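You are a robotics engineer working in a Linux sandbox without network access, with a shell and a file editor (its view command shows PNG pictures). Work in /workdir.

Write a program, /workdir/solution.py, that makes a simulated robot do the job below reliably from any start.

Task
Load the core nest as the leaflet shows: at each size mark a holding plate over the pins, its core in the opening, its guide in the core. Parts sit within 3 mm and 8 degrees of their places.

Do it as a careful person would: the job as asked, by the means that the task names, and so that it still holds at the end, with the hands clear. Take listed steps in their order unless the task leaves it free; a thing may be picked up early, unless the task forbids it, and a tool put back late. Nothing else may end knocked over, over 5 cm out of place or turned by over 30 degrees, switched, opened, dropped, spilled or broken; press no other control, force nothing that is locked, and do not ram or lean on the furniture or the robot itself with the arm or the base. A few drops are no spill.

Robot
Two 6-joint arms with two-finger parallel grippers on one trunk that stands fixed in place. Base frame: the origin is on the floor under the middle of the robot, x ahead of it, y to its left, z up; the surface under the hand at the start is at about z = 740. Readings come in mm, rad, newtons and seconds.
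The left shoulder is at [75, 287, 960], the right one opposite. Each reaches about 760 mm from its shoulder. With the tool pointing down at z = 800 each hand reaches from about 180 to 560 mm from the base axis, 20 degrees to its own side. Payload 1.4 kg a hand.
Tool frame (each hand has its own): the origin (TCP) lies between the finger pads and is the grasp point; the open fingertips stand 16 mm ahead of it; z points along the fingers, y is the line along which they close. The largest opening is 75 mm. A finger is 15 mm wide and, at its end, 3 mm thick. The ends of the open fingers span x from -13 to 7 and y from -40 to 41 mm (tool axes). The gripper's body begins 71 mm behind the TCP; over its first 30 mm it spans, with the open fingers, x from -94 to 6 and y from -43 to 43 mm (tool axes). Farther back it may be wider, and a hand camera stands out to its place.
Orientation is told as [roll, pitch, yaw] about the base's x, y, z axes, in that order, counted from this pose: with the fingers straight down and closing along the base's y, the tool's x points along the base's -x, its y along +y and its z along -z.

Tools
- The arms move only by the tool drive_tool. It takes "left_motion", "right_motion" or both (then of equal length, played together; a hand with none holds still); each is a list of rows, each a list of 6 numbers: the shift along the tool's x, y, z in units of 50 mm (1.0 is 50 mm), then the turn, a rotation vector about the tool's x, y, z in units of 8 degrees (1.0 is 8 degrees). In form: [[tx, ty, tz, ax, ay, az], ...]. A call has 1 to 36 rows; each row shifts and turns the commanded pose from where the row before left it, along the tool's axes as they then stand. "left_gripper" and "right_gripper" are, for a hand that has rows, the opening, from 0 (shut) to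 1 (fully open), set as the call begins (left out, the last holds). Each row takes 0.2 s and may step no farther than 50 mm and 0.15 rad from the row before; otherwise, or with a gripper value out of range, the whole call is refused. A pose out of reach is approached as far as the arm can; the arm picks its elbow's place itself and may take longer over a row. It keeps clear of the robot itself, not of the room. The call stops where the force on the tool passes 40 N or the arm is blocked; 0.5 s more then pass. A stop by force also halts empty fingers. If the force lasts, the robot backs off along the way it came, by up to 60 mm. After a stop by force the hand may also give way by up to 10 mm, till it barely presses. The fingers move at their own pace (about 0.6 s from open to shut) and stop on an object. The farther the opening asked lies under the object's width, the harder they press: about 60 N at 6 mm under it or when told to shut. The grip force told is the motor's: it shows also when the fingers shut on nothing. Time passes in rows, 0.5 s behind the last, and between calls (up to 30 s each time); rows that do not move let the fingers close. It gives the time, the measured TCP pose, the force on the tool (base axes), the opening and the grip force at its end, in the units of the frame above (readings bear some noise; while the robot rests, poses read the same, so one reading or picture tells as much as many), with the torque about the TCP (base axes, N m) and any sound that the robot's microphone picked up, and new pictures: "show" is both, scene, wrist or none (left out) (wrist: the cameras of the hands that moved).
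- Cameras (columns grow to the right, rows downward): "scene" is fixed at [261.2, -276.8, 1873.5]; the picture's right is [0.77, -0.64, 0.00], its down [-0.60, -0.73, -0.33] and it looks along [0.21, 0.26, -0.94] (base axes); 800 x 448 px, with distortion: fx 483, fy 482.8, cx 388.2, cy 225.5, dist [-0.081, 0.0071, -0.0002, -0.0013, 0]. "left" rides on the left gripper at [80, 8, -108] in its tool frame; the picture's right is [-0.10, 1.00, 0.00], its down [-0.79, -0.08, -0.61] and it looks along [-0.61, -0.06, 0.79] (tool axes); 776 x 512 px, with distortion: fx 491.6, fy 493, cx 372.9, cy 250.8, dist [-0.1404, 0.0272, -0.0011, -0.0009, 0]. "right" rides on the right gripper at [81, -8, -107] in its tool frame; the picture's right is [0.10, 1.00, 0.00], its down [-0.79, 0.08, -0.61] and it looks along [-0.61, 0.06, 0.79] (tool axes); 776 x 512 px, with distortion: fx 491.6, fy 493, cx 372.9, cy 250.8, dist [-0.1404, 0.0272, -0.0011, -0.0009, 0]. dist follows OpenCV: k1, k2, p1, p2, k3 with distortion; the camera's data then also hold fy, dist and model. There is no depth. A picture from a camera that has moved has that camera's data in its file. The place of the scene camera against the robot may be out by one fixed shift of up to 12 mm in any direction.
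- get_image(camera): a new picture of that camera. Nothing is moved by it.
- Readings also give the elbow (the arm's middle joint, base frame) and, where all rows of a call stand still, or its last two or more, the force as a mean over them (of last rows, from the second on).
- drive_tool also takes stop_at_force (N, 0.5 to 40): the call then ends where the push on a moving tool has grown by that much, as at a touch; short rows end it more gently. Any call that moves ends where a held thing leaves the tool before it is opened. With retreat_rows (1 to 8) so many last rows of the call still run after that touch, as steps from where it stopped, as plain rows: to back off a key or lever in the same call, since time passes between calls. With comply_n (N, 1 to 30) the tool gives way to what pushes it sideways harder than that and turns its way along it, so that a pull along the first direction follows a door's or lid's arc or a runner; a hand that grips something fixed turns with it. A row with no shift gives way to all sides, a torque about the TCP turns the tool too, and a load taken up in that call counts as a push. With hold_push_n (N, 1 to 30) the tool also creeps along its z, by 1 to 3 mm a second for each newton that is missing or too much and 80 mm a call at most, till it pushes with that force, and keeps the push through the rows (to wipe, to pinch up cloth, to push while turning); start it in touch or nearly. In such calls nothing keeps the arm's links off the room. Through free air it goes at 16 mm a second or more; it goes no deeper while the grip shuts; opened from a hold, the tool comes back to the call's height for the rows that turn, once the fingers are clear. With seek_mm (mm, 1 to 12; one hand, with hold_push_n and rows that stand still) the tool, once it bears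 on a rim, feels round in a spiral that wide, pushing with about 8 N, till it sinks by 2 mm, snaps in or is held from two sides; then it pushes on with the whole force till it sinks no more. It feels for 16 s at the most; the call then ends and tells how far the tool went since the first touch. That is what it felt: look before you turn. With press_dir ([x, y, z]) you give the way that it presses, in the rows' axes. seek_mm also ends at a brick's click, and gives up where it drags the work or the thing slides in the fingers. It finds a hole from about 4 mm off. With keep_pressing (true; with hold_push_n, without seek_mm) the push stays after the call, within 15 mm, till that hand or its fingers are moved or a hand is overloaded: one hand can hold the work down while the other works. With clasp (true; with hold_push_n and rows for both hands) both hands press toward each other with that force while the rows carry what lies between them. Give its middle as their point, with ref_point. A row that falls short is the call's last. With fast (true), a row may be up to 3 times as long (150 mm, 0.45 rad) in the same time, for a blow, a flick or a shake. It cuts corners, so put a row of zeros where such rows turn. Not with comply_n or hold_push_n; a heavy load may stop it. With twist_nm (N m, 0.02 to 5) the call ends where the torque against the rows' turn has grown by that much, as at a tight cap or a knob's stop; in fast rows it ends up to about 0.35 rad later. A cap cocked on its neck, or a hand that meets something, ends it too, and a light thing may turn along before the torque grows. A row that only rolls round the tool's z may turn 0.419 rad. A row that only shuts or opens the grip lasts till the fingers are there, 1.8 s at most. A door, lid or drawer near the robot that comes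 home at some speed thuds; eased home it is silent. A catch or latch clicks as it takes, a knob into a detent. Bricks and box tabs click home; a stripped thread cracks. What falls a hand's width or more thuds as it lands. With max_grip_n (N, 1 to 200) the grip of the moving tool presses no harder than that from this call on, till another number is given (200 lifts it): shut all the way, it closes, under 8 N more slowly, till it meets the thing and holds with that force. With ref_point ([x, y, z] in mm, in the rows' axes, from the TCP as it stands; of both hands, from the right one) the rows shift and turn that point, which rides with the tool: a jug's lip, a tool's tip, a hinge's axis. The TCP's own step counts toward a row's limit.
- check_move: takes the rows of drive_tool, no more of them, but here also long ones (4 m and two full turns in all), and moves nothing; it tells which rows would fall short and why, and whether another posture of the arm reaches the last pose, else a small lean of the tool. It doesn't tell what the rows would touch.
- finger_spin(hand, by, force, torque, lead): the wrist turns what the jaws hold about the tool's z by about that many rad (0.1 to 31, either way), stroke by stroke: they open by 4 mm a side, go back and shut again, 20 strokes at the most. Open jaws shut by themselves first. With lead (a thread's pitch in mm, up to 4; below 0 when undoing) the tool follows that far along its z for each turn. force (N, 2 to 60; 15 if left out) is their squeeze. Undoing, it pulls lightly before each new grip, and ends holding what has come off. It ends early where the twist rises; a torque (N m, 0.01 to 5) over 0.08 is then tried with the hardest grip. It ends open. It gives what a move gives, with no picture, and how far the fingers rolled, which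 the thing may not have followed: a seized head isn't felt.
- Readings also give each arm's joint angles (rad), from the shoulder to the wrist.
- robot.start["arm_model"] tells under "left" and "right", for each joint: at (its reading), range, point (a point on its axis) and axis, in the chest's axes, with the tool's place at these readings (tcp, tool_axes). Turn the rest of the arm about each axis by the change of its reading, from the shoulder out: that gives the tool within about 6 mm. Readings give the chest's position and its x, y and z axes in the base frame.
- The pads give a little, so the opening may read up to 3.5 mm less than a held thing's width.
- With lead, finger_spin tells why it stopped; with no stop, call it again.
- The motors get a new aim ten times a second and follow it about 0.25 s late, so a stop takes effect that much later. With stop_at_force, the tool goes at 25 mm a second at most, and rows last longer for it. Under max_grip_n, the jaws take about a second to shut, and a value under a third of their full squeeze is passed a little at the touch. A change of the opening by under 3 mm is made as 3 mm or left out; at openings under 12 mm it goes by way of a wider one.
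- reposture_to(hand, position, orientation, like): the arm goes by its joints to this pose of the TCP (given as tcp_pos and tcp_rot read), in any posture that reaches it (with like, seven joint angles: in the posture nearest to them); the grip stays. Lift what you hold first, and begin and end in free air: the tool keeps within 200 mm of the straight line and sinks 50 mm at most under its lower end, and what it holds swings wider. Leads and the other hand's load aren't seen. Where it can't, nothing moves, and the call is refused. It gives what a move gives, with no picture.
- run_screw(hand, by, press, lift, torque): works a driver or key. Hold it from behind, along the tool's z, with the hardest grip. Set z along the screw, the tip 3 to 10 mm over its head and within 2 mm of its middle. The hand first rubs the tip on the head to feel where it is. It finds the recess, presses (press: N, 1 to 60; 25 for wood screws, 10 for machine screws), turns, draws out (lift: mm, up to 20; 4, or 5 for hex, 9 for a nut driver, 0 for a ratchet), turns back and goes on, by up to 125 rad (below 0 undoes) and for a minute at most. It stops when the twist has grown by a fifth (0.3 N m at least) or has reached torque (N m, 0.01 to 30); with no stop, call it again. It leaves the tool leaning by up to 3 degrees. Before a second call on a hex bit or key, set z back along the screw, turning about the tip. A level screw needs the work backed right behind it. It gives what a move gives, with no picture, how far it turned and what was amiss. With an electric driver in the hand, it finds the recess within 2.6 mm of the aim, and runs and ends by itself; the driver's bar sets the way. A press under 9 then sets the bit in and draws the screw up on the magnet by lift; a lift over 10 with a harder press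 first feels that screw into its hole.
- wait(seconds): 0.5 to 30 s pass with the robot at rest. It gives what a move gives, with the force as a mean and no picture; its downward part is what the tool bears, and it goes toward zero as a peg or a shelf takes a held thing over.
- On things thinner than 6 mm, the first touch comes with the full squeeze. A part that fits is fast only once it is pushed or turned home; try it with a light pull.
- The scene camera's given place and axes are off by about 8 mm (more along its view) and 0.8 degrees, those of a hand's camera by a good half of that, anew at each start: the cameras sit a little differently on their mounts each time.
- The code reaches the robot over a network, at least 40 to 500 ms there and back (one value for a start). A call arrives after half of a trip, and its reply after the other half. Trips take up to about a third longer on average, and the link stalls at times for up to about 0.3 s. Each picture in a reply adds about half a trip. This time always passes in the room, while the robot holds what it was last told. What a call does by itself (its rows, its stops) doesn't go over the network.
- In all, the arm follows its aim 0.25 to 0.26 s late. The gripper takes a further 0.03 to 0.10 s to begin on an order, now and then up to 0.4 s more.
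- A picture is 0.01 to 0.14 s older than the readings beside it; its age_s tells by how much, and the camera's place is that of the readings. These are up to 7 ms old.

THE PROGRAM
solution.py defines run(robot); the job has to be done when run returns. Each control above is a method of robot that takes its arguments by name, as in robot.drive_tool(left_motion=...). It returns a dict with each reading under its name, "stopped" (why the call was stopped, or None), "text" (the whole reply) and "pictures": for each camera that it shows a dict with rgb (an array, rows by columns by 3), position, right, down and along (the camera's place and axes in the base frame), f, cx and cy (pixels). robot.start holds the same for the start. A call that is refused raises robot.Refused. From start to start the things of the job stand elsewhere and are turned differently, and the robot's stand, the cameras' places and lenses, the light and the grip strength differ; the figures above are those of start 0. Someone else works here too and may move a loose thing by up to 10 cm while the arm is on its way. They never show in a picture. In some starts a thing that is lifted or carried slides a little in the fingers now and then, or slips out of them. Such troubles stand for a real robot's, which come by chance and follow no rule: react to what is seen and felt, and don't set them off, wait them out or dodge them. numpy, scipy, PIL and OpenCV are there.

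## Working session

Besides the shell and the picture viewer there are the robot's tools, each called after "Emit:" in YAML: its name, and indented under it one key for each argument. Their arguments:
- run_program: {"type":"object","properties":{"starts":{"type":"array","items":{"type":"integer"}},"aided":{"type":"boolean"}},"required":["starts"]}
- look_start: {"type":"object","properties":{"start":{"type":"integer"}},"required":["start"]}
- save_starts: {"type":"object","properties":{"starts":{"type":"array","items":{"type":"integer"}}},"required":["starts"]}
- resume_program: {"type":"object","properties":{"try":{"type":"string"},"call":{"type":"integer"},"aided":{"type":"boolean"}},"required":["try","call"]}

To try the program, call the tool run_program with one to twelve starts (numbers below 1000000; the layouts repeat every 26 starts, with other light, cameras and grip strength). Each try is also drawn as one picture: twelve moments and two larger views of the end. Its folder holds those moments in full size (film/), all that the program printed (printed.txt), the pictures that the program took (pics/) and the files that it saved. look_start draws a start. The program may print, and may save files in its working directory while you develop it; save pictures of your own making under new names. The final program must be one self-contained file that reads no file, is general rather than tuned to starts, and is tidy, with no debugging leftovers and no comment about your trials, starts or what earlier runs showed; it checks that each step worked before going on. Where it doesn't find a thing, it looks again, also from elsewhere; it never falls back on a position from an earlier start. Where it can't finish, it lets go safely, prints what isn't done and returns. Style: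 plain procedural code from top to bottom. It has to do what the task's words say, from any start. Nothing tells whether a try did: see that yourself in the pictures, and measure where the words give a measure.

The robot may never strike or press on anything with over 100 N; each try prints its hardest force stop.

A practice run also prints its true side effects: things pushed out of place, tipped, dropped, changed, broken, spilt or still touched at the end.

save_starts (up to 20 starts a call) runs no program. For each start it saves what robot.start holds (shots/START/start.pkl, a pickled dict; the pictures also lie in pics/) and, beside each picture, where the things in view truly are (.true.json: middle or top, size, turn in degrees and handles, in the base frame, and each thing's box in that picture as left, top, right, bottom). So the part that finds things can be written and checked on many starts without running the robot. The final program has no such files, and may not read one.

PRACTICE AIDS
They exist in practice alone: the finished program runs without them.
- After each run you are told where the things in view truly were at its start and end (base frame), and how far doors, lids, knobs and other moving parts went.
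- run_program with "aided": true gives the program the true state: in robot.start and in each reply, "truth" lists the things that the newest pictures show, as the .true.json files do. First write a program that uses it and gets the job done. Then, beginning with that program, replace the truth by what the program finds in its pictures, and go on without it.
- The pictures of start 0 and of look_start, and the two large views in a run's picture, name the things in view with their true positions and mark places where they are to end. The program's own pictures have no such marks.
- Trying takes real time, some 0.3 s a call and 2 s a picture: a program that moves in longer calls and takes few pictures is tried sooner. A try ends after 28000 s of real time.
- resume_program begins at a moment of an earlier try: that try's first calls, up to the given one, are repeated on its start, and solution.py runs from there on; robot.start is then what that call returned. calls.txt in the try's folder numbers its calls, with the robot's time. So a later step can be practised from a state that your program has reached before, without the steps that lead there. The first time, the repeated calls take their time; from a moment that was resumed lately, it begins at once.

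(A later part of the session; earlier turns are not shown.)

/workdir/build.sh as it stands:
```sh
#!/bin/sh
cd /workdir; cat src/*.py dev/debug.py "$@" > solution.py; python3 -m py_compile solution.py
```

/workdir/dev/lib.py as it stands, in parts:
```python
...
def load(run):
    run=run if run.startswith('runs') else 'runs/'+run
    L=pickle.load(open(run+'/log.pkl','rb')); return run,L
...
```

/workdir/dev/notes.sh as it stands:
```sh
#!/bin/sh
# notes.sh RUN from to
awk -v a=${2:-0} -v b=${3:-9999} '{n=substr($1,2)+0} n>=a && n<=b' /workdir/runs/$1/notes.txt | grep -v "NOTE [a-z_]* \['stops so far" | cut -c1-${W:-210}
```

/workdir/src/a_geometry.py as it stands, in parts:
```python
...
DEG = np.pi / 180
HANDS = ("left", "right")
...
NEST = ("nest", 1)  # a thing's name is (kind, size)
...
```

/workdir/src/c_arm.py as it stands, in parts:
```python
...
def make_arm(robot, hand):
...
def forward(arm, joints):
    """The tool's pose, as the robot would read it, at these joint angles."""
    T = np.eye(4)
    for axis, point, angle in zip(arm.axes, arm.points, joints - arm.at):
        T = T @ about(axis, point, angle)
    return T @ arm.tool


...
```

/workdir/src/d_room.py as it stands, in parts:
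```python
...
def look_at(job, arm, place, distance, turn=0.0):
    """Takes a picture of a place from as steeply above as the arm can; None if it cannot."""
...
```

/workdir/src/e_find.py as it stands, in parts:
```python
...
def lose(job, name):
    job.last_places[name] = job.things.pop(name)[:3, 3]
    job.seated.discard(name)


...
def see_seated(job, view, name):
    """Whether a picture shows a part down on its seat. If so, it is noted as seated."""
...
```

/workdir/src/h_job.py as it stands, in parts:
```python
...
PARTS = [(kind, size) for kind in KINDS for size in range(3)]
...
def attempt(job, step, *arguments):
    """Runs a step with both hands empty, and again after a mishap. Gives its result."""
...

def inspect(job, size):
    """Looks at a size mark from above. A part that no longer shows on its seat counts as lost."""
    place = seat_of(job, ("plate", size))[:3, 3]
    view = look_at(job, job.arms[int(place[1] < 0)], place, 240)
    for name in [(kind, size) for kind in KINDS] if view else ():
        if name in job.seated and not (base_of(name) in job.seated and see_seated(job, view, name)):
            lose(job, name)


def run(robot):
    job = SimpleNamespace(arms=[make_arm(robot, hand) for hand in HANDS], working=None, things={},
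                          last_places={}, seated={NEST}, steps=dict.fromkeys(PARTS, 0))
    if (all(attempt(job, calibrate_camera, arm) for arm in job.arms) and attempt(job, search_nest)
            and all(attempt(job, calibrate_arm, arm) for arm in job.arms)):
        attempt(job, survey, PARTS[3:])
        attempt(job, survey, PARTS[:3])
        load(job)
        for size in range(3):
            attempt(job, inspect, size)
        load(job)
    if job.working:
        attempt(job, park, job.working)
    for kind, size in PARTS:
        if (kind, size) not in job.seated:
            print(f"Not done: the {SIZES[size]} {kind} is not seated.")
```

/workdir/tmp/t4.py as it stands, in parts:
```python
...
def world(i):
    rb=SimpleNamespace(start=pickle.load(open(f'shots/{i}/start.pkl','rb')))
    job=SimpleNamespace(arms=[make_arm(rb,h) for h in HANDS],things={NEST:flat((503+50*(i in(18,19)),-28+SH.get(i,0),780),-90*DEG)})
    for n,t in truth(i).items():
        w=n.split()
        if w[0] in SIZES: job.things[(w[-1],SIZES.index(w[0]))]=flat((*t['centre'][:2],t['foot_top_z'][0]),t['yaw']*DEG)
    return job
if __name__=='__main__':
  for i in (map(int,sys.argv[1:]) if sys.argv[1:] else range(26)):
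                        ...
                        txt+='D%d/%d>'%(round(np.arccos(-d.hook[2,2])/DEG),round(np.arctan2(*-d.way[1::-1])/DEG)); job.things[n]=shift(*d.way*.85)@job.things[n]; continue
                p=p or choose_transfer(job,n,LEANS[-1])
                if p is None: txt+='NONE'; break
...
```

```bash
cd /workdir && python3 - <<'EOF'
def sub(path, old, new):
    s=open(path).read(); assert s.count(old)==1,(path,old,s.count(old)); open(path,'w').write(s.replace(old,new))
H='src/h_job.py'
s=open(H).read(); i=s.index('def inspect('); j=s.index('def run(')
s=s[:i]+'''def inspect(job, name):
    """Looks at a seated part from above. If it no longer shows on its seat, it counts as lost."""
    place = job.things[name][:3, 3]
    view = look_at(job, job.arms[int(place[1] < 0)], place, 240)
    if view and not see_seated(job, view, name):
        lose(job, name)


'''+s[j:]
s=s.replace('''        for size in range(3):
            attempt(job, inspect, size)
''','''        for name in PARTS[6:]:
            if name in job.seated:
                attempt(job, inspect, name)
''')
open(H,'w').write(s)
sub('tmp/t4.py','LEANS[-1]','56*DEG')
sub('tmp/t4.py','''    return job
''','''    for k,sg in ((0,-1),(1,1)): job.arms[k].keep_off=np.array([270,job.things[NEST][1,3]+sg*450])
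    return job
''')
EOF
./build.sh; (python3 tmp/t4.py 0 1 2 3 4 5 6 7 8 9 10 11 12 > tmp/o1.txt &  python3 tmp/t4.py 13 14 15 16 17 18 19 20 21 22 23 24 25 > tmp/o2.txt; wait); cat tmp/o1.txt tmp/o2.txt
```

```text
0 p0:l0 p1:l20 p2:l0>r0 c0:r0>l0 c1:r32>r16 c2:D60/-1>D45/-1>r36>r0 g0:r0>l0 g1:r20 g2:r0 7s
1 p0:l0 p1:l20 p2:l8>r0 c0:r32>l0 c1:r16 c2:D30/-3>r32>r0 g0:r0>l0 g1:r20 g2:r0 4s
2 p0:l4 p1:l0>r0 p2:l0>r0 c0:r24>l16 c1:r0 c2:r24>r0 g0:r0>l16 g1:r0 g2:r0 8s
3 p0:l0 p1:l0>r8 p2:l0>r0 c0:r36>l0 c1:r16 c2:D30/-23>r24>r0 g0:r0>l0 g1:r20 g2:r0 7s
4 p0:l0 p1:l20 p2:l12>r0 c0:r0>l0 c1:r16 c2:r28>r0 g0:r0>l0 g1:r20 g2:r0 4s
5 p0:l0 p1:l20 p2:l0>r0 c0:r0>l0 c1:r36>r16 c2:r0 g0:r0>l0 g1:r20 g2:r0 4s
6 p0:l4 p1:l0>r0 p2:l0>r0 c0:r12>l16 c1:r0 c2:D30/-11>r20 g0:r0>l16 g1:r0 g2:r0 8s
7 p0:l4 p1:l0>r0 p2:l4>r0 c0:r24>l16 c1:r0 c2:r32>r0 g0:r0>l16 g1:r0 g2:r0 7s
8 p0:l0 p1:l20 p2:l0>r0 c0:D33/-20>r32>l0 c1:r16 c2:r24>r0 g0:r0>l0 g1:r20 g2:r0 4s
9 p0:l0 p1:l20 p2:l0>r0 c0:r20>l0 c1:r16 c2:D36/-4>r36>r0 g0:r0>l0 g1:r20 g2:r24>r0 5s
10 p0:l0 p1:l4 p2:l24>r0 c0:r0>l0 c1:r12>l0 c2:r36>r0 g0:r0>l0 g1:r0>l0 g2:r0 5s
11 p0:l12 p1:l0>r0 p2:l0>r0 c0:r20 c1:r28>r0 c2:D45/-15>D30/-15>r28>r0 g0:r20 g1:r0 g2:r0 5s
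12 p0:l0 p1:l8 p2:l24>l4 c0:r0>l0 c1:r24>l0 c2:D30/9>r28>l16 g0:r0>l0 g1:l0 g2:r0>l16 9s
13 p0:l0 p1:l12 p2:l0>r0 c0:r0>l0 c1:r24 c2:r32>r0 g0:r0>l0 g1:r24 g2:r0 3s
14 p0:l0 p1:l20 p2:l0>r0 c0:r12>l0 c1:r16 c2:r28>r0 g0:r0>l0 g1:r20 g2:r0 4s
15 p0:l12 p1:l0>r0 p2:l8>r0 c0:r20 c1:r0 c2:D30/-14>r28>r0 g0:r20 g1:r0 g2:r0 3s
16 p0:l0 p1:l20 p2:l12>r0 c0:r20>l0 c1:r36>r16 c2:D45/-9>D30/-9>r28>r0 g0:r0>l0 g1:r20 g2:r0 6s
17 p0:l0 p1:l20 p2:l0>r0 c0:r0>l0 c1:r16 c2:r28>r0 g0:r0>l0 g1:r20 g2:r0 3s
18 p0:l0 p1:l24 p2:l28>r0 c0:r32>l16 c1:r0>l28 c2:D36/-6>r36>r20 g0:r0>l20 g1:r32 g2:r20 14s
19 p0:l0 p1:l0>r0 p2:l36>r0 c0:r28>l28 c1:r24 c2:r32>r0 g0:r0>l24 g1:r24 g2:r0 9s
20 p0:l0 p1:l20 p2:l0>r0 c0:r0>l0 c1:r16 c2:r16 g0:r0>l0 g1:r20 g2:r0 3s
21 p0:l0 p1:l20 p2:l0>r0 c0:r0>l0 c1:r16 c2:D54/14>D30/13>r32>r0 g0:r0>l0 g1:r28>r20 g2:r0 8s
22 p0:l0 p1:l20 p2:l4>r0 c0:r20>l0 c1:r16 c2:D36/-1>r28>r0 g0:r0>l0 g1:r20 g2:r0 4s
23 p0:l0 p1:l0 p2:l24>r0 c0:r0>l0 c1:r20>l0 c2:D30/0>r28>r0 g0:r0>l0 g1:r0>l0 g2:r0 6s
24 p0:l0 p1:l0>r8 p2:l0>r0 c0:r0>l0 c1:r16 c2:D30/-3>r28>r0 g0:r0>l0 g1:r20 g2:r0 6s
25 p0:l0 p1:l20 p2:l0>r0 c0:r0>l0 c1:r16 c2:D39/-1>r36>r0 g0:r0>l0 g1:r20 g2:r0 4s
```

Emit:
run_program:
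  starts: [1,8,10,9,18,25,12,19,2,3,16,24]

```text
start 1: the program ran to its end; ended at 963 s after 468 calls; force stops 0; side effects: none; picture: runs/019_start1/film.png
truly, at the start (base frame, mm): small bore holding plate middle [464.0, 283.0, 773.0], turned -78.0 degrees; small square core middle [625.0, -494.0, 753.0], turned 84.0 degrees; small bore guide middle [432.0, -507.0, 762.0], turned -20.0 degrees; medium bore holding plate middle [492.0, 413.0, 773.0], turned -96.0 degrees; medium square core middle [541.0, -340.0, 753.0], turned -96.0 degrees; medium bore guide middle [369.0, -181.0, 762.0], turned -45.0 degrees; large bore holding plate middle [578.0, 336.0, 773.0], turned -42.0 degrees; large square core middle [693.0, -328.0, 753.0], turned 44.0 degrees; large bore guide middle [395.0, -253.0, 762.0], turned 139.0 degrees
truly, at the end (base frame, mm): small bore holding plate middle [503.0, 100.0, 787.0], turned -90.0 degrees; small square core middle [502.0, 100.0, 795.0], turned -90.0 degrees; small bore guide middle [503.0, 101.0, 810.0], turned 132.0 degrees; medium bore holding plate middle [502.0, -25.0, 787.0], turned -90.0 degrees; medium square core middle [503.0, -25.0, 795.0], turned -90.0 degrees; medium bore guide middle [502.0, -25.0, 810.0], turned -29.0 degrees; large bore holding plate middle [502.0, -150.0, 787.0], turned -90.0 degrees; large square core middle [503.0, -150.0, 795.0], turned 90.0 degrees; large bore guide middle [503.0, -150.0, 810.0], turned 63.0 degrees; coil keeper middle [505.0, -665.0, 749.0], turned -90.0 degrees; blue coil middle [505.0, -765.0, 750.0], turned 16.0 degrees
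[125] NOTE drive_tool ['stopped in row 9 (left hand): the held thing left the tool; the commanded pose is now the measured one']
[125] ! mishap left ('plate', 2) 0.0 stopped in row 9 (left hand): the held thing left the tool; the commanded pose is now the measured 
[161] NOTE drive_tool ['stopped in row 5 (right hand): the held thing left the tool; the commanded pose is now the measured one']
[161] ! mishap right ('plate', 2) 0.0 stopped in row 5 (right hand): the held thing left the tool; the commanded pose is now the measure
[296] NOTE drive_tool ['heard: thud', 'stopped in row 11 (right hand): the held thing left the tool; the commanded pose is now the measu
[296] ! mishap right ('core', 2) 0.0 stopped in row 11 (right hand): the held thing left the tool; the commanded pose is now the measure
[312] NOTE drive_tool ['stopped in row 6 (right hand): the held thing left the tool; the commanded pose is now the measured one']
[312] ! mishap right ('core', 2) 0.0 stopped in row 6 (right hand): the held thing left the tool; the commanded pose is now the measured
[368] NOTE drive_tool ['stopped in row 36 (right hand): the held thing left the tool; the commanded pose is now the measured one']
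[368] ! mishap right ('guide', 0) 0.0 stopped in row 36 (right hand): the held thing left the tool; the commanded pose is now the measur
[468] END cpu 34

start 8: the program ran to its end; ended at 774 s after 434 calls; force stops 0; side effects: none; picture: runs/019_start8/film.png
truly, at the start (base frame, mm): small bore holding plate middle [464.0, 283.0, 773.0], turned -78.0 degrees; small square core middle [670.0, -522.0, 753.0], turned 101.0 degrees; small bore guide middle [419.0, -525.0, 762.0], turned -101.0 degrees; medium bore holding plate middle [458.0, 419.0, 773.0], turned -106.0 degrees; medium square core middle [525.0, -312.0, 753.0], turned -73.0 degrees; medium bore guide middle [327.0, -192.0, 762.0], turned 164.0 degrees; large bore holding plate middle [560.0, 382.0, 773.0], turned -26.0 degrees; large square core middle [615.0, -374.0, 753.0], turned 81.0 degrees; large bore guide middle [380.0, -261.0, 762.0], turned -79.0 degrees; coil keeper middle [505.0, -665.0, 749.0], turned -90.0 degrees; blue coil middle [505.0, -765.0, 750.0], turned 16.0 degrees
truly, at the end (base frame, mm): small bore holding plate middle [502.0, 99.0, 787.0], turned -90.0 degrees; small square core middle [503.0, 100.0, 795.0], turned 180.0 degrees; small bore guide middle [503.0, 100.0, 810.0], turned -146.0 degrees; medium bore holding plate middle [502.0, -25.0, 787.0], turned -90.0 degrees; medium square core middle [502.0, -25.0, 795.0], turned -90.0 degrees; medium bore guide middle [502.0, -25.0, 810.0], turned 165.0 degrees; large bore holding plate middle [502.0, -151.0, 787.0], turned -90.0 degrees; large square core middle [503.0, -151.0, 795.0], turned 180.0 degrees; large bore guide middle [503.0, -150.0, 810.0], turned -139.0 degrees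; coil keeper middle [505.0, -665.0, 749.0], turned -90.0 degrees; blue coil middle [505.0, -765.0, 750.0], turned 16.0 degrees
[168] NOT LOWERED 20 q 0.85/124 q 0.88/52 base [-2.   1.6  1.2] end [ 0.5  0.4 14.6] F [-0.3, -0.4, -4.2]
[216] NOT SEEN ('core', 0) 14 q 0.01/127
[216] PICK FAILED 56.1
[434] END cpu 25

start 10: the program ran to its end; ended at 795 s after 460 calls; force stops 0; side effects: none; picture: runs/019_start10/film.png
truly, at the start (base frame, mm): small bore holding plate middle [431.0, 342.0, 773.0], turned -92.0 degrees; small square core middle [442.0, -341.0, 753.0], turned -1.0 degrees; small bore guide middle [333.0, -417.0, 762.0], turned -25.0 degrees; medium bore holding plate middle [461.0, 524.0, 773.0], turned -124.0 degrees; medium square core middle [564.0, -240.0, 753.0], turned -130.0 degrees; medium bore guide middle [456.0, -226.0, 762.0], turned 172.0 degrees; large bore holding plate middle [606.0, 471.0, 773.0], turned -58.0 degrees; large square core middle [665.0, -256.0, 753.0], turned 171.0 degrees; large bore guide middle [339.0, -246.0, 762.0], turned 162.0 degrees; coil keeper middle [505.0, -565.0, 749.0], turned -90.0 degrees; blue coil middle [505.0, -665.0, 750.0], turned 16.0 degrees; red coil middle [605.0, -570.0, 750.0], turned 16.0 degrees; red coil middle [490.0, -750.0, 750.0], turned -30.0 degrees
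truly, at the end (base frame, mm): small bore holding plate middle [502.0, 200.0, 787.0], turned -90.0 degrees; small square core middle [503.0, 200.0, 795.0], turned 0.0 degrees; small bore guide middle [503.0, 200.0, 810.0], turned 92.0 degrees; medium bore holding plate middle [502.0, 75.0, 787.0], turned 90.0 degrees; medium square core middle [503.0, 74.0, 795.0], turned 1.0 degrees; medium bore guide middle [503.0, 74.0, 810.0], turned -100.0 degrees; large bore holding plate middle [503.0, -50.0, 787.0], turned -90.0 degrees; large square core middle [503.0, -50.0, 795.0], turned -180.0 degrees; large bore guide middle [503.0, -49.0, 810.0], turned -65.0 degrees; coil keeper middle [505.0, -565.0, 749.0], turned -90.0 degrees; blue coil middle [505.0, -665.0, 750.0], turned 16.0 degrees; red coil middle [605.0, -570.0, 750.0], turned 16.0 degrees
[85] NOT LOWERED 20 q 0.80/117 q 0.94/33 base [-3.3  0.8 -1.2] end [-1.1 -0.1 14.2] F [-3.1, 1.2, -5.0]
[110] NOT LOWERED 20 q 0.79/117 q 0.87/31 base [-2.7  1.8 -1.3] end [-2.  -0.4 13.6] F [0.8, -0.8, -2.2]
[460] END cpu 29

start 9: the program ran to its end; ended at 800 s after 436 calls; force stops 0; side effects: none; picture: runs/019_start9/film.png
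truly, at the start (base frame, mm): small bore holding plate middle [464.0, 283.0, 773.0], turned -78.0 degrees; small square core middle [566.0, -475.0, 753.0], turned -4.0 degrees; small bore guide middle [443.0, -377.0, 762.0], turned -145.0 degrees; medium bore holding plate middle [511.0, 443.0, 773.0], turned -112.0 degrees; medium square core middle [564.0, -291.0, 753.0], turned 120.0 degrees; large bore holding plate middle [580.0, 357.0, 773.0], turned -67.0 degrees; large square core middle [724.0, -343.0, 753.0], turned -39.0 degrees; large bore guide middle [615.0, -398.0, 762.0], turned -36.0 degrees; blue coil middle [505.0, -765.0, 750.0], turned 16.0 degrees
truly, at the end (base frame, mm): small bore holding plate middle [502.0, 100.0, 787.0], turned -90.0 degrees; small square core middle [503.0, 100.0, 795.0], turned 0.0 degrees; small bore guide middle [503.0, 100.0, 810.0], turned -25.0 degrees; medium bore holding plate middle [502.0, -25.0, 787.0], turned 90.0 degrees; medium square core middle [503.0, -25.0, 795.0], turned 90.0 degrees; medium bore guide middle [502.0, -25.0, 810.0], turned -115.0 degrees; large bore holding plate middle [502.0, -150.0, 787.0], turned -90.0 degrees; large square core middle [503.0, -150.0, 795.0], turned 90.0 degrees; large bore guide middle [503.0, -150.0, 810.0], turned -81.0 degrees; coil keeper middle [505.0, -665.0, 749.0], turned -90.0 degrees; blue coil middle [505.0, -765.0, 750.0], turned 16.0 degrees; red coil middle [605.0, -670.0, 750.0], turned 16.0 degrees
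[118] NOT LOWERED 20 q 0.78/130 q 0.69/74 base [ 1.  -0.8  2. ] end [ 0.5 -0.5 17.3] F [3.9, -4.0, -2.4]
[425] NOT SEATED ('guide', 1) [ 0.5 -0.2 -0.2] tilt 0.4 q 0.90/41 q 0.98/66
[436] END cpu 28

start 18: the program ran to its end; ended at 799 s after 438 calls; force stops 0; side effects: none; picture: runs/019_start18/film.png
truly, at the start (base frame, mm): small bore holding plate middle [514.0, 333.0, 773.0], turned -78.0 degrees; small square core middle [649.0, -259.0, 753.0], turned 100.0 degrees; small bore guide middle [393.0, -391.0, 762.0], turned 126.0 degrees; medium bore holding plate middle [535.0, 467.0, 773.0], turned -110.0 degrees; medium square core middle [450.0, -231.0, 753.0], turned 1.0 degrees; medium bore guide middle [343.0, -282.0, 762.0], turned -83.0 degrees; large bore holding plate middle [625.0, 388.0, 773.0], turned -84.0 degrees; large square core middle [727.0, -372.0, 753.0], turned -123.0 degrees; large bore guide middle [542.0, -312.0, 762.0], turned 127.0 degrees; coil keeper middle [555.0, -615.0, 749.0], turned -90.0 degrees
truly, at the end (base frame, mm): small bore holding plate middle [553.0, 150.0, 787.0], turned -90.0 degrees; small square core middle [553.0, 150.0, 795.0], turned -180.0 degrees; small bore guide middle [553.0, 150.0, 810.0], turned -147.0 degrees; medium bore holding plate middle [552.0, 25.0, 787.0], turned -90.0 degrees; medium square core middle [552.0, 25.0, 795.0], turned 0.0 degrees; medium bore guide middle [552.0, 24.0, 810.0], turned -102.0 degrees; large bore holding plate middle [552.0, -100.0, 787.0], turned -90.0 degrees; large square core middle [551.0, -101.0, 795.0], turned -90.0 degrees; large bore guide middle [552.0, -101.0, 810.0], turned 153.0 degrees; coil keeper middle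 [555.0, -615.0, 749.0], turned -90.0 degrees; blue coil middle [555.0, -715.0, 750.0], turned 16.0 degrees
[415] NOT LOWERED 20 q 0.88/82 q 0.99/85 base [ 0.6 -0.1  2.3] end [-2.6 -1.  13.1] F [1.9, 1.4, 0.6]
[438] END cpu 34

start 25: the program ran to its end; ended at 753 s after 422 calls; force stops 0; side effects: none; picture: runs/019_start25/film.png
truly, at the start (base frame, mm): small bore holding plate middle [464.0, 283.0, 773.0], turned -78.0 degrees; small square core middle [460.0, -391.0, 753.0], turned 154.0 degrees; small bore guide middle [411.0, -468.0, 762.0], turned -70.0 degrees; medium bore holding plate middle [480.0, 437.0, 773.0], turned -120.0 degrees; medium square core middle [516.0, -299.0, 753.0], turned -99.0 degrees; medium bore guide middle [363.0, -219.0, 762.0], turned -131.0 degrees; large bore holding plate middle [584.0, 370.0, 773.0], turned -62.0 degrees; large square core middle [703.0, -307.0, 753.0], turned 145.0 degrees; large bore guide middle [376.0, -308.0, 762.0], turned -153.0 degrees
truly, at the end (base frame, mm): small bore holding plate middle [502.0, 100.0, 787.0], turned -90.0 degrees; small square core middle [503.0, 101.0, 795.0], turned -90.0 degrees; small bore guide middle [503.0, 101.0, 810.0], turned 78.0 degrees; medium bore holding plate middle [502.0, -25.0, 787.0], turned 90.0 degrees; medium square core middle [502.0, -25.0, 795.0], turned -90.0 degrees; medium bore guide middle [502.0, -25.0, 810.0], turned -103.0 degrees; large bore holding plate middle [502.0, -151.0, 787.0], turned -90.0 degrees; large square core middle [502.0, -151.0, 795.0], turned -90.0 degrees; large bore guide middle [502.0, -151.0, 810.0], turned 130.0 degrees; coil keeper middle [505.0, -665.0, 749.0], turned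 -90.0 degrees; blue coil middle [505.0, -765.0, 750.0], turned 16.0 degrees; red coil middle [605.0, -670.0, 750.0], turned 16.0 degrees
[111] NOT LOWERED 20 q 0.74/127 q 0.63/75 base [-1.9 -0.5  3.2] end [-0.1  0.  11.2] F [-3.8, 3.7, -1.9]
[132] NOT SEEN ('plate', 2) 14 q 0.05/138
[132] PICK FAILED 36.1
[422] END cpu 27

start 12: the program ran to its end; ended at 775 s after 443 calls; force stops 0; side effects: none; picture: runs/019_start12/film.png
truly, at the start (base frame, mm): small bore holding plate middle [464.0, 483.0, 773.0], turned -78.0 degrees; small square core middle [492.0, -98.0, 753.0], turned 52.0 degrees; small bore guide middle [392.0, -179.0, 762.0], turned 38.0 degrees; medium bore holding plate middle [486.0, 611.0, 773.0], turned -92.0 degrees; medium square core middle [585.0, -98.0, 753.0], turned -93.0 degrees; medium bore guide middle [291.0, 98.0, 762.0], turned -100.0 degrees; large bore holding plate middle [585.0, 517.0, 773.0], turned -60.0 degrees; large square core middle [695.0, -195.0, 753.0], turned 20.0 degrees; large bore guide middle [544.0, -197.0, 762.0], turned 165.0 degrees; coil keeper middle [505.0, -465.0, 749.0], turned -90.0 degrees; blue coil middle [505.0, -565.0, 750.0], turned 16.0 degrees; red coil middle [490.0, -650.0, 750.0], turned -30.0 degrees; red coil middle [605.0, -470.0, 750.0], turned 16.0 degrees; yellow coil middle [595.0, -550.0, 750.0], turned 39.0 degrees; yellow coil middle [585.0, -635.0, 750.0], turned -30.0 degrees
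truly, at the end (base frame, mm): small bore holding plate middle [502.0, 300.0, 787.0], turned -90.0 degrees; small square core middle [503.0, 300.0, 795.0], turned -90.0 degrees; small bore guide middle [503.0, 300.0, 810.0], turned 141.0 degrees; medium bore holding plate middle [503.0, 175.0, 787.0], turned -90.0 degrees; medium square core middle [503.0, 175.0, 795.0], turned -90.0 degrees; medium bore guide middle [503.0, 175.0, 810.0], turned 2.0 degrees; large bore holding plate middle [502.0, 50.0, 787.0], turned 90.0 degrees; large square core middle [502.0, 50.0, 795.0], turned -180.0 degrees; large bore guide middle [502.0, 50.0, 810.0], turned 177.0 degrees; coil keeper middle [505.0, -465.0, 749.0], turned -90.0 degrees; blue coil middle [505.0, -565.0, 750.0], turned 16.0 degrees; red coil middle [605.0, -470.0, 750.0], turned 16.0 degrees
[106] NOT LOWERED 20 q 0.76/135 q 0.91/102 base [0.5 1.7 1.5] end [-0.6  0.  11. ] F [-7.4, 2.9, -4.0]
[443] END cpu 27

start 19: the program ran to its end; ended at 840 s after 470 calls; force stops 0; side effects: none; picture: runs/019_start19/film.png
truly, at the start (base frame, mm): small bore holding plate middle [514.0, 233.0, 773.0], turned -78.0 degrees; small square core middle [602.0, -500.0, 753.0], turned -23.0 degrees; small bore guide middle [422.0, -468.0, 762.0], turned 131.0 degrees; medium bore holding plate middle [514.0, 367.0, 773.0], turned -110.0 degrees; medium square core middle [553.0, -332.0, 753.0], turned 88.0 degrees; medium bore guide middle [440.0, -197.0, 762.0], turned 177.0 degrees; large bore holding plate middle [667.0, 345.0, 773.0], turned -100.0 degrees; large square core middle [639.0, -385.0, 753.0], turned 112.0 degrees; large bore guide middle [512.0, -403.0, 762.0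], turned -141.0 degrees
truly, at the end (base frame, mm): small bore holding plate middle [552.0, 49.0, 787.0], turned -90.0 degrees; small square core middle [553.0, 50.0, 795.0], turned 90.0 degrees; small bore guide middle [553.0, 50.0, 810.0], turned 160.0 degrees; medium bore holding plate middle [552.0, -75.0, 787.0], turned 90.0 degrees; medium square core middle [553.0, -76.0, 795.0], turned 90.0 degrees; medium bore guide middle [553.0, -76.0, 810.0], turned -169.0 degrees; large bore holding plate middle [552.0, -200.0, 787.0], turned 90.0 degrees; large square core middle [552.0, -201.0, 795.0], turned 90.0 degrees; large bore guide middle [552.0, -201.0, 810.0], turned -81.0 degrees; coil keeper middle [555.0, -715.0, 749.0], turned -90.0 degrees; blue coil middle [555.0, -815.0, 750.0], turned 16.0 degrees
[125] NOT LOWERED 20 q 0.76/118 q 0.88/48 base [ 0.5 -1.1  0.2] end [-0.1  0.3 18.2] F [1.8, 0.8, -3.3]
[153] NOTE drive_tool ['stopped in row 6 (left hand): the held thing left the tool; the commanded pose is now the measured one']
[153] ! mishap left ('plate', 2) 0.0 stopped in row 6 (left hand): the held thing left the tool; the commanded pose is now the measured 
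[170] NOTE drive_tool ['stopped in row 33 (left hand): the held thing left the tool; the commanded pose is now the measured one']
[170] ! mishap left ('plate', 2) 0.0 stopped in row 33 (left hand): the held thing left the tool; the commanded pose is now the measured
[433] NOT SEATED ('guide', 0) [-0.2 -0.8  0.8] tilt 0.1 q 0.82/40 q 1.00/58
[470] END cpu 42

start 2: the program ran to its end; ended at 801 s after 400 calls; force stops 0; side effects: none; picture: runs/019_start2/film.png
truly, at the start (base frame, mm): small bore holding plate middle [464.0, 233.0, 773.0], turned -78.0 degrees; small square core middle [554.0, -562.0, 753.0], turned 66.0 degrees; small bore guide middle [327.0, -427.0, 762.0], turned 15.0 degrees; medium bore holding plate middle [464.0, 367.0, 773.0], turned -110.0 degrees; medium square core middle [584.0, -340.0, 753.0], turned -68.0 degrees; medium bore guide middle [454.0, -346.0, 762.0], turned -162.0 degrees; large bore holding plate middle [571.0, 310.0, 773.0], turned -67.0 degrees; large square core middle [596.0, -445.0, 753.0], turned 102.0 degrees; large bore guide middle [455.0, -444.0, 762.0], turned -123.0 degrees; coil keeper middle [505.0, -715.0, 749.0], turned -90.0 degrees
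truly, at the end (base frame, mm): small bore holding plate middle [502.0, 49.0, 787.0], turned -90.0 degrees; small square core middle [502.0, 50.0, 795.0], turned -90.0 degrees; small bore guide middle [503.0, 50.0, 810.0], turned 104.0 degrees; medium bore holding plate middle [502.0, -75.0, 787.0], turned 90.0 degrees; medium square core middle [503.0, -76.0, 795.0], turned -90.0 degrees; medium bore guide middle [502.0, -76.0, 810.0], turned 167.0 degrees; large bore holding plate middle [502.0, -200.0, 787.0], turned 90.0 degrees; large square core middle [502.0, -200.0, 795.0], turned 1.0 degrees; large bore guide middle [502.0, -200.0, 810.0], turned -108.0 degrees; coil keeper middle [505.0, -715.0, 749.0], turned -90.0 degrees; blue coil middle [505.0, -815.0, 750.0], turned 16.0 degrees; red coil middle [605.0, -720.0, 750.0], turned 16.0 degrees
[167] NOT SEATED ('plate', 2) [ 4.2  3.  -5.2] tilt 1.2 q 0.96/124 q 0.56/52
[400] END cpu 26

start 3: the program ran to its end; ended at 847 s after 433 calls; force stops 0; side effects: none; picture: runs/019_start3/film.png
truly, at the start (base frame, mm): small bore holding plate middle [464.0, 283.0, 773.0], turned -78.0 degrees; small square core middle [624.0, -467.0, 753.0], turned -140.0 degrees; small bore guide middle [499.0, -491.0, 762.0], turned -46.0 degrees; medium bore holding plate middle [495.0, 426.0, 773.0], turned -129.0 degrees; medium square core middle [563.0, -306.0, 753.0], turned -157.0 degrees; medium bore guide middle [411.0, -314.0, 762.0], turned -117.0 degrees; large bore holding plate middle [583.0, 372.0, 773.0], turned -66.0 degrees; large square core middle [684.0, -389.0, 753.0], turned -8.0 degrees; large bore guide middle [545.0, -417.0, 762.0], turned 61.0 degrees;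 coil keeper middle [505.0, -665.0, 749.0], turned -90.0 degrees
truly, at the end (base frame, mm): small bore holding plate middle [502.0, 99.0, 787.0], turned -90.0 degrees; small square core middle [503.0, 100.0, 795.0], turned 90.0 degrees; small bore guide middle [503.0, 99.0, 810.0], turned 167.0 degrees; medium bore holding plate middle [502.0, -25.0, 787.0], turned -90.0 degrees; medium square core middle [502.0, -25.0, 795.0], turned 180.0 degrees; medium bore guide middle [502.0, -26.0, 810.0], turned -85.0 degrees; large bore holding plate middle [502.0, -150.0, 787.0], turned -90.0 degrees; large square core middle [502.0, -150.0, 795.0], turned 91.0 degrees; large bore guide middle [502.0, -150.0, 810.0], turned 79.0 degrees; coil keeper middle [505.0, -665.0, 749.0], turned -90.0 degrees
[396] NOT SEATED ('guide', 0) [ 0.2 -0.6  0.6] tilt 0.3 q 0.93/43 q 1.00/57
[433] END cpu 34

start 16: the program ran to its end; ended at 786 s after 412 calls; force stops 0; side effects: none; picture: runs/019_start16/film.png
truly, at the start (base frame, mm): small bore holding plate middle [464.0, 283.0, 773.0], turned -78.0 degrees; small square core middle [580.0, -414.0, 753.0], turned 11.0 degrees; small bore guide middle [507.0, -510.0, 762.0], turned 150.0 degrees; medium bore holding plate middle [476.0, 430.0, 773.0], turned -128.0 degrees; medium square core middle [660.0, -353.0, 753.0], turned -81.0 degrees; medium bore guide middle [355.0, -232.0, 762.0], turned 104.0 degrees; large bore holding plate middle [595.0, 317.0, 773.0], turned -60.0 degrees; large square core middle [752.0, -405.0, 753.0], turned 116.0 degrees; large bore guide middle [554.0, -303.0, 762.0], turned 175.0 degrees; coil keeper middle [505.0, -665.0, 749.0], turned -90.0 degrees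; blue coil middle [505.0, -765.0, 750.0], turned 16.0 degrees
truly, at the end (base frame, mm): small bore holding plate middle [502.0, 100.0, 787.0], turned -90.0 degrees; small square core middle [600.0, -328.0, 761.0], turned -47.0 degrees; small bore guide middle [507.0, -510.0, 762.0], turned 150.0 degrees; medium bore holding plate middle [502.0, -26.0, 787.0], turned 90.0 degrees; medium square core middle [502.0, -26.0, 795.0], turned -90.0 degrees; medium bore guide middle [502.0, -26.0, 810.0], turned 117.0 degrees; large bore holding plate middle [502.0, -150.0, 787.0], turned -90.0 degrees; large square core middle [503.0, -151.0, 795.0], turned 180.0 degrees; large bore guide middle [503.0, -151.0, 810.0], turned 179.0 degrees; coil keeper middle [505.0, -665.0, 749.0], turned -90.0 degrees; blue coil middle [505.0, -765.0, 750.0], turned 16.0 degrees; red coil middle [605.0, -670.0, 750.0], turned 16.0 degrees
[157] NOTE drive_tool ['stopped in row 15 (right hand): the held thing left the tool; the commanded pose is now the measured one']
[157] ! mishap right ('core', 0) 0.0 stopped in row 15 (right hand): the held thing left the tool; the commanded pose is now the measure
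[197] SURVEY MISSED [('core', 0)]
[235] SURVEY MISSED [('core', 0)]
[378] NOT SEEN ('guide', 2) 14 q 0.03/97
[378] PICK FAILED 29.6
Not done: the small core is not seated.
Not done: the small guide is not seated.
[412] END cpu 39

start 24: the program ran to its end; ended at 1050 s after 450 calls; force stops 0; side effects: none; picture: runs/019_start24/film.png
truly, at the start (base frame, mm): small bore holding plate middle [464.0, 283.0, 773.0], turned -78.0 degrees; small square core middle [417.0, -450.0, 753.0], turned 47.0 degrees; small bore guide middle [418.0, -307.0, 762.0], turned 48.0 degrees; medium bore holding plate middle [507.0, 434.0, 773.0], turned -125.0 degrees; medium square core middle [484.0, -281.0, 753.0], turned -7.0 degrees; medium bore guide middle [321.0, -205.0, 762.0], turned 153.0 degrees; large bore holding plate middle [567.0, 344.0, 773.0], turned -53.0 degrees; large square core middle [682.0, -338.0, 753.0], turned -144.0 degrees; large bore guide middle [295.0, -291.0, 762.0], turned -43.0 degrees
truly, at the end (base frame, mm): small bore holding plate middle [502.0, 100.0, 787.0], turned -90.0 degrees; small square core middle [502.0, 100.0, 795.0], turned -91.0 degrees; small bore guide middle [502.0, 101.0, 810.0], turned 174.0 degrees; medium bore holding plate middle [502.0, -25.0, 787.0], turned 90.0 degrees; medium square core middle [503.0, -25.0, 795.0], turned 0.0 degrees; medium bore guide middle [502.0, -25.0, 810.0], turned 172.0 degrees; large bore holding plate middle [502.0, -150.0, 787.0], turned -90.0 degrees; large square core middle [502.0, -150.0, 795.0], turned -90.0 degrees; large bore guide middle [503.0, -149.0, 810.0], turned -100.0 degrees; coil keeper middle [505.0, -665.0, 749.0], turned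 -90.0 degrees; blue coil middle [505.0, -765.0, 750.0], turned 16.0 degrees
[54] NOTE drive_tool ['stopped in row 7 (left hand): the held thing left the tool; the commanded pose is now the measured one']
[54] ! mishap left ('plate', 0) 0.0 stopped in row 7 (left hand): the held thing left the tool; the commanded pose is now the measured 
[107] NOT SEEN ('plate', 1) 14 q 0.04/143
[107] PICK FAILED 40.1
[175] NOTE drive_tool ['stopped in row 8 (right hand): the held thing left the tool; the commanded pose is now the measured one']
[175] ! mishap right ('plate', 2) 0.0 stopped in row 8 (right hand): the held thing left the tool; the commanded pose is now the measure
[450] END cpu 33
```

```bash
cd /workdir && cp solution.py old/sol_019.py; grep -h -A1 "NOT LOWERED" runs/019_*/notes.txt | cut -c1-330; echo; grep -h "  lowered" runs/019_*/notes.txt | awk '{print $4}' | sort -n | uniq -c; W=200 dev/notes.sh 019_start16 140 200; W=250 dev/notes.sh 019_start9 40 140
```

```text
[85 154s] NOT LOWERED 20 q 0.80/117 q 0.94/33 base [-3.3  0.8 -1.2] end [-1.1 -0.1 14.2] F [-3.1, 1.2, -5.0]
[85 154s]      path -1.2,-0.3,3 -0.3,-0.3,2 0.2,-0.4,2 1.1,-0.5,3 3.1,-1.1,3 3.5,-0.6,2 3.5,-0.2,2 3.5,-0.4,2 3.5,-0.3,2 3.5,-0.3,2 3.3,-0.7,2 -0.6,0.3,0 -0.9,-0.0,-1 -0.9,0.1,-1 -0.9,0.2,-1 -1.0,-0.2,-1 -0.9,0.2,-1 -1.0,-0.1,-1 -1.2,-0.2,-1 -1.1,-0.1,-1
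[110 176s] NOT LOWERED 20 q 0.79/117 q 0.87/31 base [-2.7  1.8 -1.3] end [-2.  -0.4 13.6] F [0.8, -0.8, -2.2]
[110 176s]      path 3.4,-0.1,4 3.3,-0.1,2 3.4,-0.3,2 3.2,-0.9,1 3.3,-0.8,2 3.4,-0.6,1 3.4,-0.5,1 3.1,-1.0,1 3.2,-0.5,1 3.0,-0.9,1 3.0,-0.7,1 3.1,-0.4,1 3.1,-0.5,1 3.0,-0.6,1 2.9,-0.5,1 2.7,-0.5,2 2.4,-0.2,1 -2.0,-0.5,-1 -2.0,-0.7,-1 -2.0,-0.4,-1
--
[106 187s] NOT LOWERED 20 q 0.76/135 q 0.91/102 base [0.5 1.7 1.5] end [-0.6  0.  11. ] F [-7.4, 2.9, -4.0]
[106 187s]      path 0.0,-0.3,2 1.4,-1.4,2 0.9,-0.6,1 0.2,0.1,0 0.1,-0.1,0 -0.7,-0.7,-3 -0.6,-0.3,-3 -0.5,-0.1,-3 -0.5,-0.1,-3 -0.5,-0.1,-3 -0.5,-0.1,-3 -0.5,-0.1,-3 -0.5,0.1,-3 -0.5,0.1,-3 -0.5,0.1,-3 -0.5,0.1,-4 -0.4,0.0,-4 -0.4,0.1,-4 -0.4,0.1,-4 -0.6,0.0,-4
--
[415 748s] NOT LOWERED 20 q 0.88/82 q 0.99/85 base [ 0.6 -0.1  2.3] end [-2.6 -1.  13.1] F [1.9, 1.4, 0.6]
[415 748s]      path 1.0,-0.4,4 -0.0,0.2,-0 -0.3,-1.4,-4 -0.8,-0.0,-4 -0.4,0.1,-3 2.8,1.2,-0 4.1,1.8,-1 3.9,1.7,-1 3.9,1.8,-2 3.8,1.4,-2 3.9,1.1,-2 3.7,1.4,-2 3.5,1.1,-2 3.2,1.2,-2 2.6,0.5,-2 1.8,0.7,-3 1.6,0.6,-3 1.3,0.2,-3 0.5,0.2,-3 -2.6,-1.0,-7
--
[125 234s] NOT LOWERED 20 q 0.76/118 q 0.88/48 base [ 0.5 -1.1  0.2] end [-0.1  0.3 18.2] F [1.8, 0.8, -3.3]
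[125 234s]      path 1.2,-0.8,4 1.6,0.4,3 1.5,0.4,3 1.4,0.4,3 1.4,0.2,3 1.4,0.2,3 1.4,0.1,3 1.4,0.3,3 1.3,0.2,3 1.2,0.3,3 1.1,0.3,3 1.0,0.3,3 0.4,0.3,3 0.4,0.3,3 0.3,0.4,3 0.3,0.3,3 0.1,0.3,3 -0.0,0.3,3 -0.0,0.3,3 -0.1,0.3,3
--
[111 206s] NOT LOWERED 20 q 0.74/127 q 0.63/75 base [-1.9 -0.5  3.2] end [-0.1  0.  11.2] F [-3.8, 3.7, -1.9]
[111 206s]      path -0.5,-0.4,1 -1.1,0.2,0 -0.9,0.4,-1 -0.4,-0.0,-2 0.1,0.4,-3 0.1,0.3,-3 -0.0,0.1,-3 0.3,0.4,-3 0.1,0.1,-3 0.1,0.2,-3 0.1,0.2,-3 0.1,0.2,-3 0.1,0.1,-3 0.1,0.1,-3 -0.1,-0.3,-3 -0.3,-0.3,-3 -0.1,-0.1,-3 -0.1,0.0,-3 -0.1,0.0,-3 -0.1,0.0,-4
--
[168 295s] NOT LOWERED 20 q 0.85/124 q 0.88/52 base [-2.   1.6  1.2] end [ 0.5  0.4 14.6] F [-0.3, -0.4, -4.2]
[168 295s]      path -0.5,0.1,2 -0.3,-0.1,2 0.6,0.1,2 2.3,0.3,2 4.1,1.1,2 3.7,0.8,1 3.5,1.3,1 3.3,1.1,2 -0.4,-0.5,-2 -0.4,-0.4,-2 -0.3,-0.8,-2 -0.4,-0.7,-2 -0.3,-0.7,-2 -0.3,-0.6,-2 -0.5,0.0,-2 -0.4,-0.2,-2 -0.4,-0.2,-2 -0.5,-0.2,-2 -0.5,-0.1,-2 0.5,0.4,-0
--
[118 218s] NOT LOWERED 20 q 0.78/130 q 0.69/74 base [ 1.  -0.8  2. ] end [ 0.5 -0.5 17.3] F [3.9, -4.0, -2.4]
[118 218s]      path 0.7,-0.8,3 0.8,-0.7,3 0.7,-0.8,2 0.6,-0.9,2 0.5,-0.6,2 0.4,-0.6,2 0.6,-0.6,2 0.5,-0.6,2 0.4,-0.7,2 0.5,-0.6,2 0.4,-0.5,2 0.4,-0.5,2 0.7,-0.5,2 0.7,-0.5,2 0.6,-0.5,2 0.6,-0.5,2 0.6,-0.6,2 0.6,-0.5,2 0.5,-0.5,2 0.5,-0.5,2

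      2 3
      9 4
     23 5
     27 6
     10 7
     12 8
      6 9
      9 10
      2 11
      2 12
      1 13
      1 16
      1 17
      1 19
[143 276s] SEATED ('plate', 2) [0.7 0.3 1.2] tilt 0.3 q 0.84/150 q 0.81/77
[143 276s] PLAN ('core', 0) ('right', 0, False, array([328.8,  32.1])) 0.5s
[156 295s]   picked 41.9 [-1.3 -0.   1.7] [-0.1  0.4  0.1] q 0.84/116
[157 300s] NOTE drive_tool ['stopped in row 15 (right hand): the held thing left the tool; the commanded pose is now the measured one']
[157 300s] ! mishap right ('core', 0) 0.0 stopped in row 15 (right hand): the held thing left the tool; the commanded pose is now the measured one [ 552.4 -301.8  866.9]
[157 300s] lost ('core', 0) [ 552.6 -303.1  837.1] yaw 76.2 tilt 1.0
[162 310s] not at seat ('core', 0) [0. 0. 0.] tilt 0.0 q 0.00/0 q 0.00/0
[164 315s] not at seat ('core', 0) [0. 0. 0.] tilt 0.0 q 0.00/0 q 0.00/0
[166 323s] not at seat ('core', 0) [0. 0. 0.] tilt 0.0 q 0.00/0 q 0.00/0
[168 328s] not at seat ('core', 0) [0. 0. 0.] tilt 0.0 q 0.00/0 q 0.00/0
[170 331s] not at seat ('core', 0) [0. 0. 0.] tilt 0.0 q 0.00/0 q 0.00/0
[172 335s] not at seat ('core', 0) [0. 0. 0.] tilt 0.0 q 0.00/0 q 0.00/0
[174 338s] not at seat ('core', 0) [0. 0. 0.] tilt 0.0 q 0.00/0 q 0.00/0
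[176 343s] not at seat ('core', 0) [0. 0. 0.] tilt 0.0 q 0.00/0 q 0.00/0
[178 348s] not at seat ('core', 0) [0. 0. 0.] tilt 0.0 q 0.00/0 q 0.00/0
[180 353s] not at seat ('core', 0) [0. 0. 0.] tilt 0.0 q 0.00/0 q 0.00/0
[182 357s] not at seat ('core', 0) [ 1.3  0.3 -0.3] tilt 0.4 q 0.13/107 q 0.75/100
[184 362s] not at seat ('core', 0) [0. 0. 0.] tilt 0.0 q 0.00/0 q 0.00/0
[187 369s] not at seat ('core', 0) [0. 0. 0.] tilt 0.8 q 0.00/8 q 0.70/69
[189 372s] not at seat ('core', 0) [ 1.3  1.1 -1.4] tilt 0.4 q 0.09/116 q 0.78/143
[191 375s] not at seat ('core', 0) [0. 0. 0.] tilt 0.0 q 0.00/0 q 0.00/0
[193 379s] not at seat ('core', 0) [0. 0. 0.] tilt 0.0 q 0.00/0 q 0.00/6
[195 383s] not at seat ('core', 0) [-3.1 -0.8  0.9] tilt 0.9 q 0.09/116 q 0.80/121
[197 387s] not at seat ('core', 0) [-6.2 -5.7 -1.1] tilt 0.4 q 0.08/90 q 0.69/80
[197 387s] SURVEY MISSED [('core', 0)]
[200 395s] not at seat ('core', 0) [0. 0. 0.] tilt 0.0 q 0.00/0 q 0.00/0
[41 103s] spotted ('core', 2) [ 712.  -337.7  737.4] yaw 50.8 tilt 0.9 q 1.00/124
[44 110s] spotted ('plate', 0) [459.3 295.6 765.4] yaw 101.1 tilt 0.8 q 0.95/159
[44 110s] spotted ('plate', 1) [508.1 455.5 767. ] yaw 67.3 tilt 0.8 q 0.97/169
[44 110s] spotted ('plate', 2) [575.9 367.9 765.2] yaw 111.6 tilt 0.8 q 0.94/87
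[44 110s] PLAN ('plate', 0) ('left', 0, True, array([501.4, 110.5])) 0.0s
[53 129s]   picked 30.1 [ 0.7  0.2 -0.2] [-0.1 -0.1 -0.2] q 0.91/123
[75 154s]   lowered 16 q 0.87/123 q 0.73/59 base [-1.1  1.2  0.2] end [-0.1  0.5  1.4] F [-2.0, 0.2, -1.0]
[75 154s]      path 1.0,-1.8,3 -0.9,0.2,-0 -0.4,0.5,-1 -0.6,-0.1,-1 -0.5,-0.0,-1 -0.5,0.1,-1 -0.4,0.3,-2 -0.3,0.4,-2 -0.2,0.5,-2 -0.5,-0.1,-2 -0.4,0.1,-2 -0.4,0.1,-2 -0.4,0.1,-3 -0.3,0.4,-4 -0.3,0.4,-11 -0.1,0.5,-14
[80 161s] SEATED ('plate', 0) [-1.2 -0.2  3.2] tilt 0.6 q 0.86/130 q 0.78/98
[80 161s] PLAN ('plate', 1) ('left', 16, True, array([500.4, -15.5])) 0.1s
[92 185s]   picked 25.9 [-0.6  0.2  0.6] [ 1.1 -0.9 -0. ] q 0.82/130
[118 218s] NOT LOWERED 20 q 0.78/130 q 0.69/74 base [ 1.  -0.8  2. ] end [ 0.5 -0.5 17.3] F [3.9, -4.0, -2.4]
[118 218s]      path 0.7,-0.8,3 0.8,-0.7,3 0.7,-0.8,2 0.6,-0.9,2 0.5,-0.6,2 0.4,-0.6,2 0.6,-0.6,2 0.5,-0.6,2 0.4,-0.7,2 0.5,-0.6,2 0.4,-0.5,2 0.4,-0.5,2 0.7,-0.5,2 0.7,-0.5,2 0.6,-0.5,2 0.6,-0.5,2 0.6,-0.6,2 0.6,-0.5,2 0.5,-0.5,2 0.5,-0.5,2
[132 234s]   lowered 9 q 0.71/130 q 0.64/67 base [-0.5 -1.9  0.5] end [-0.7  0.6  2.2] F [-4.7, 3.6, 1.5]
[132 234s]      path 0.2,-0.7,2 -0.0,-0.3,1 0.1,1.2,0 -0.2,1.0,-0 -0.2,0.9,-1 -0.6,0.5,-1 -1.2,0.8,-9 -1.0,0.5,-12 -0.7,0.6,-13
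[137 241s] SEATED ('plate', 1) [-1.7 -0.4  2.8] tilt 0.4 q 0.93/121 q 0.67/118
[137 241s] PLAN ('plate', 2) ('left', 0, False, array([325.4, -14.1])) 1.5s
```

```bash
cd /workdir && cat > tmp/n1.py <<'EOF'
exec(open('/workdir/dev/lib.py').read())
rb=SimpleNamespace(start=pickle.load(open('shots/0/start.pkl','rb')))
arms={h:make_arm(rb,h) for h in HANDS}
for r in sorted(glob.glob('runs/%s_*'%sys.argv[1])):
    run,L=load(r); out=[]; last=None; seq=[]
    for l in L+[('drive',)]:
        if l[0]=='nudge': seq.append(l)
        if l[0]=='drive':
            if seq:
                _,c,hand,q0,path,q,cmd,sg,held,err=last; a=arms[hand]
                lag=(forward(a,cmd-sg)-forward(a,q))[:3,3]
                out.append('%s%d:%d/%.0f'%(held[0][0],held[1],len(seq),-lag[2]))
            seq=[]; last=l
    print(r[5:],' '.join(out))
EOF
python3 tmp/n1.py 019; grep -h "  lowered" runs/019_*/notes.txt | sed 's/.*end//' | tr -d '[],' | awk '{printf "%s ", $3} END {print ""}'
```

```text
019_start1 p0:4/6 p1:6/9 p2:5/7 c0:9/-10 c1:3/9 c2:5/8 g0:11/-6 g1:8/-10 g2:4/8
019_start10 p0:20/-8 p0:20/2 p0:5/6 p1:4/8 p2:7/8 c0:6/8 c1:6/8 c2:10/-6 g0:7/8 g1:8/-10 g2:5/8
019_start12 p0:6/7 p1:20/-9 p1:5/8 p2:13/-8 c0:5/8 c1:5/8 c2:6/8 g0:5/6 g1:5/7 g2:8/-9
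019_start16 p0:5/8 p1:8/9 p2:5/8 c1:5/9 c2:8/1 g1:5/-7 g2:6/9
019_start18 p0:11/-7 p1:19/10 p2:6/-7 c0:6/5 c1:6/11 c2:5/-6 g0:7/-3 g1:6/6 g2:20/-3 g2:4/7
019_start19 p0:7/10 p1:20/-6 p1:6/11 p2:4/6 c0:9/10 c1:10/5 c2:3/-1 g0:12/-12 g1:10/-6 g2:6/-5
019_start2 p0:10/-7 p1:6/7 p2:6/6 c0:7/9 c1:5/3 c2:6/8 g0:6/4 g1:6/6 g2:9/-7
019_start24 p0:5/8 p1:7/-8 p2:5/7 c0:10/-7 c1:6/-4 c2:6/8 g0:5/7 g1:5/8 g2:10/-7
019_start25 p0:8/7 p1:20/3 p1:6/5 p2:7/7 c0:10/-8 c1:8/-8 c2:6/8 g0:8/-9 g1:9/-8 g2:5/4
019_start3 p0:8/2 p1:9/-7 p2:4/7 c0:6/5 c1:7/8 c2:6/9 g0:7/-7 g1:8/-8 g2:4/8
019_start8 p0:10/-5 p1:17/-8 p2:20/-11 p2:6/6 c0:6/7 c1:7/9 c2:5/9 g0:12/-9 g1:8/-3 g2:5/6
019_start9 p0:16/-6 p1:20/-6 p1:9/7 p2:6/6 c0:4/6 c1:8/9 c2:6/8 g0:4/7 g1:5/9 g2:10/-8
-0.5 0.5 -0.7 1. -0.4 -0.4 -0.8 1.3 0.1 0.2 2.3 0.8 -0.6 -0.3 -0.8 0.4 1.5 -0.4 0. 0.6 2.8 -0.3 -0.4 -1.1 -0.2 0.3 0.3 0.3 -0.1 -0.2 -1.2 0.4 2.3 -1.4 1.5 -0.6 0.7 -0.5 -0.1 2.3 -1.1 0.4 -0.6 5.9 2.2 1.9 -0.7 2.9 0.7 4.9 0.1 1.1 1.7 2.1 2.4 -0.1 -0.2 0.3 0.2 -0.2 0.4 0.2 2. -0.2 -0.1 0.4 -1.7 0.3 -2.6 -1.3 0.7 -0.6 -1. 0.8 -0.5 -0.3 0.1 0.1 -1.5 0.2 1.9 2.2 0.4 -1.1 -0.6 -1.5 0.8 -0.8 1.1 1.2 0.6 -0.1 -0.9 0.2 0.6 1.9 -2.2 1.4 2.2 0.9 -0.6 -1. -0.8 0.4 -1.3 0.7 
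```

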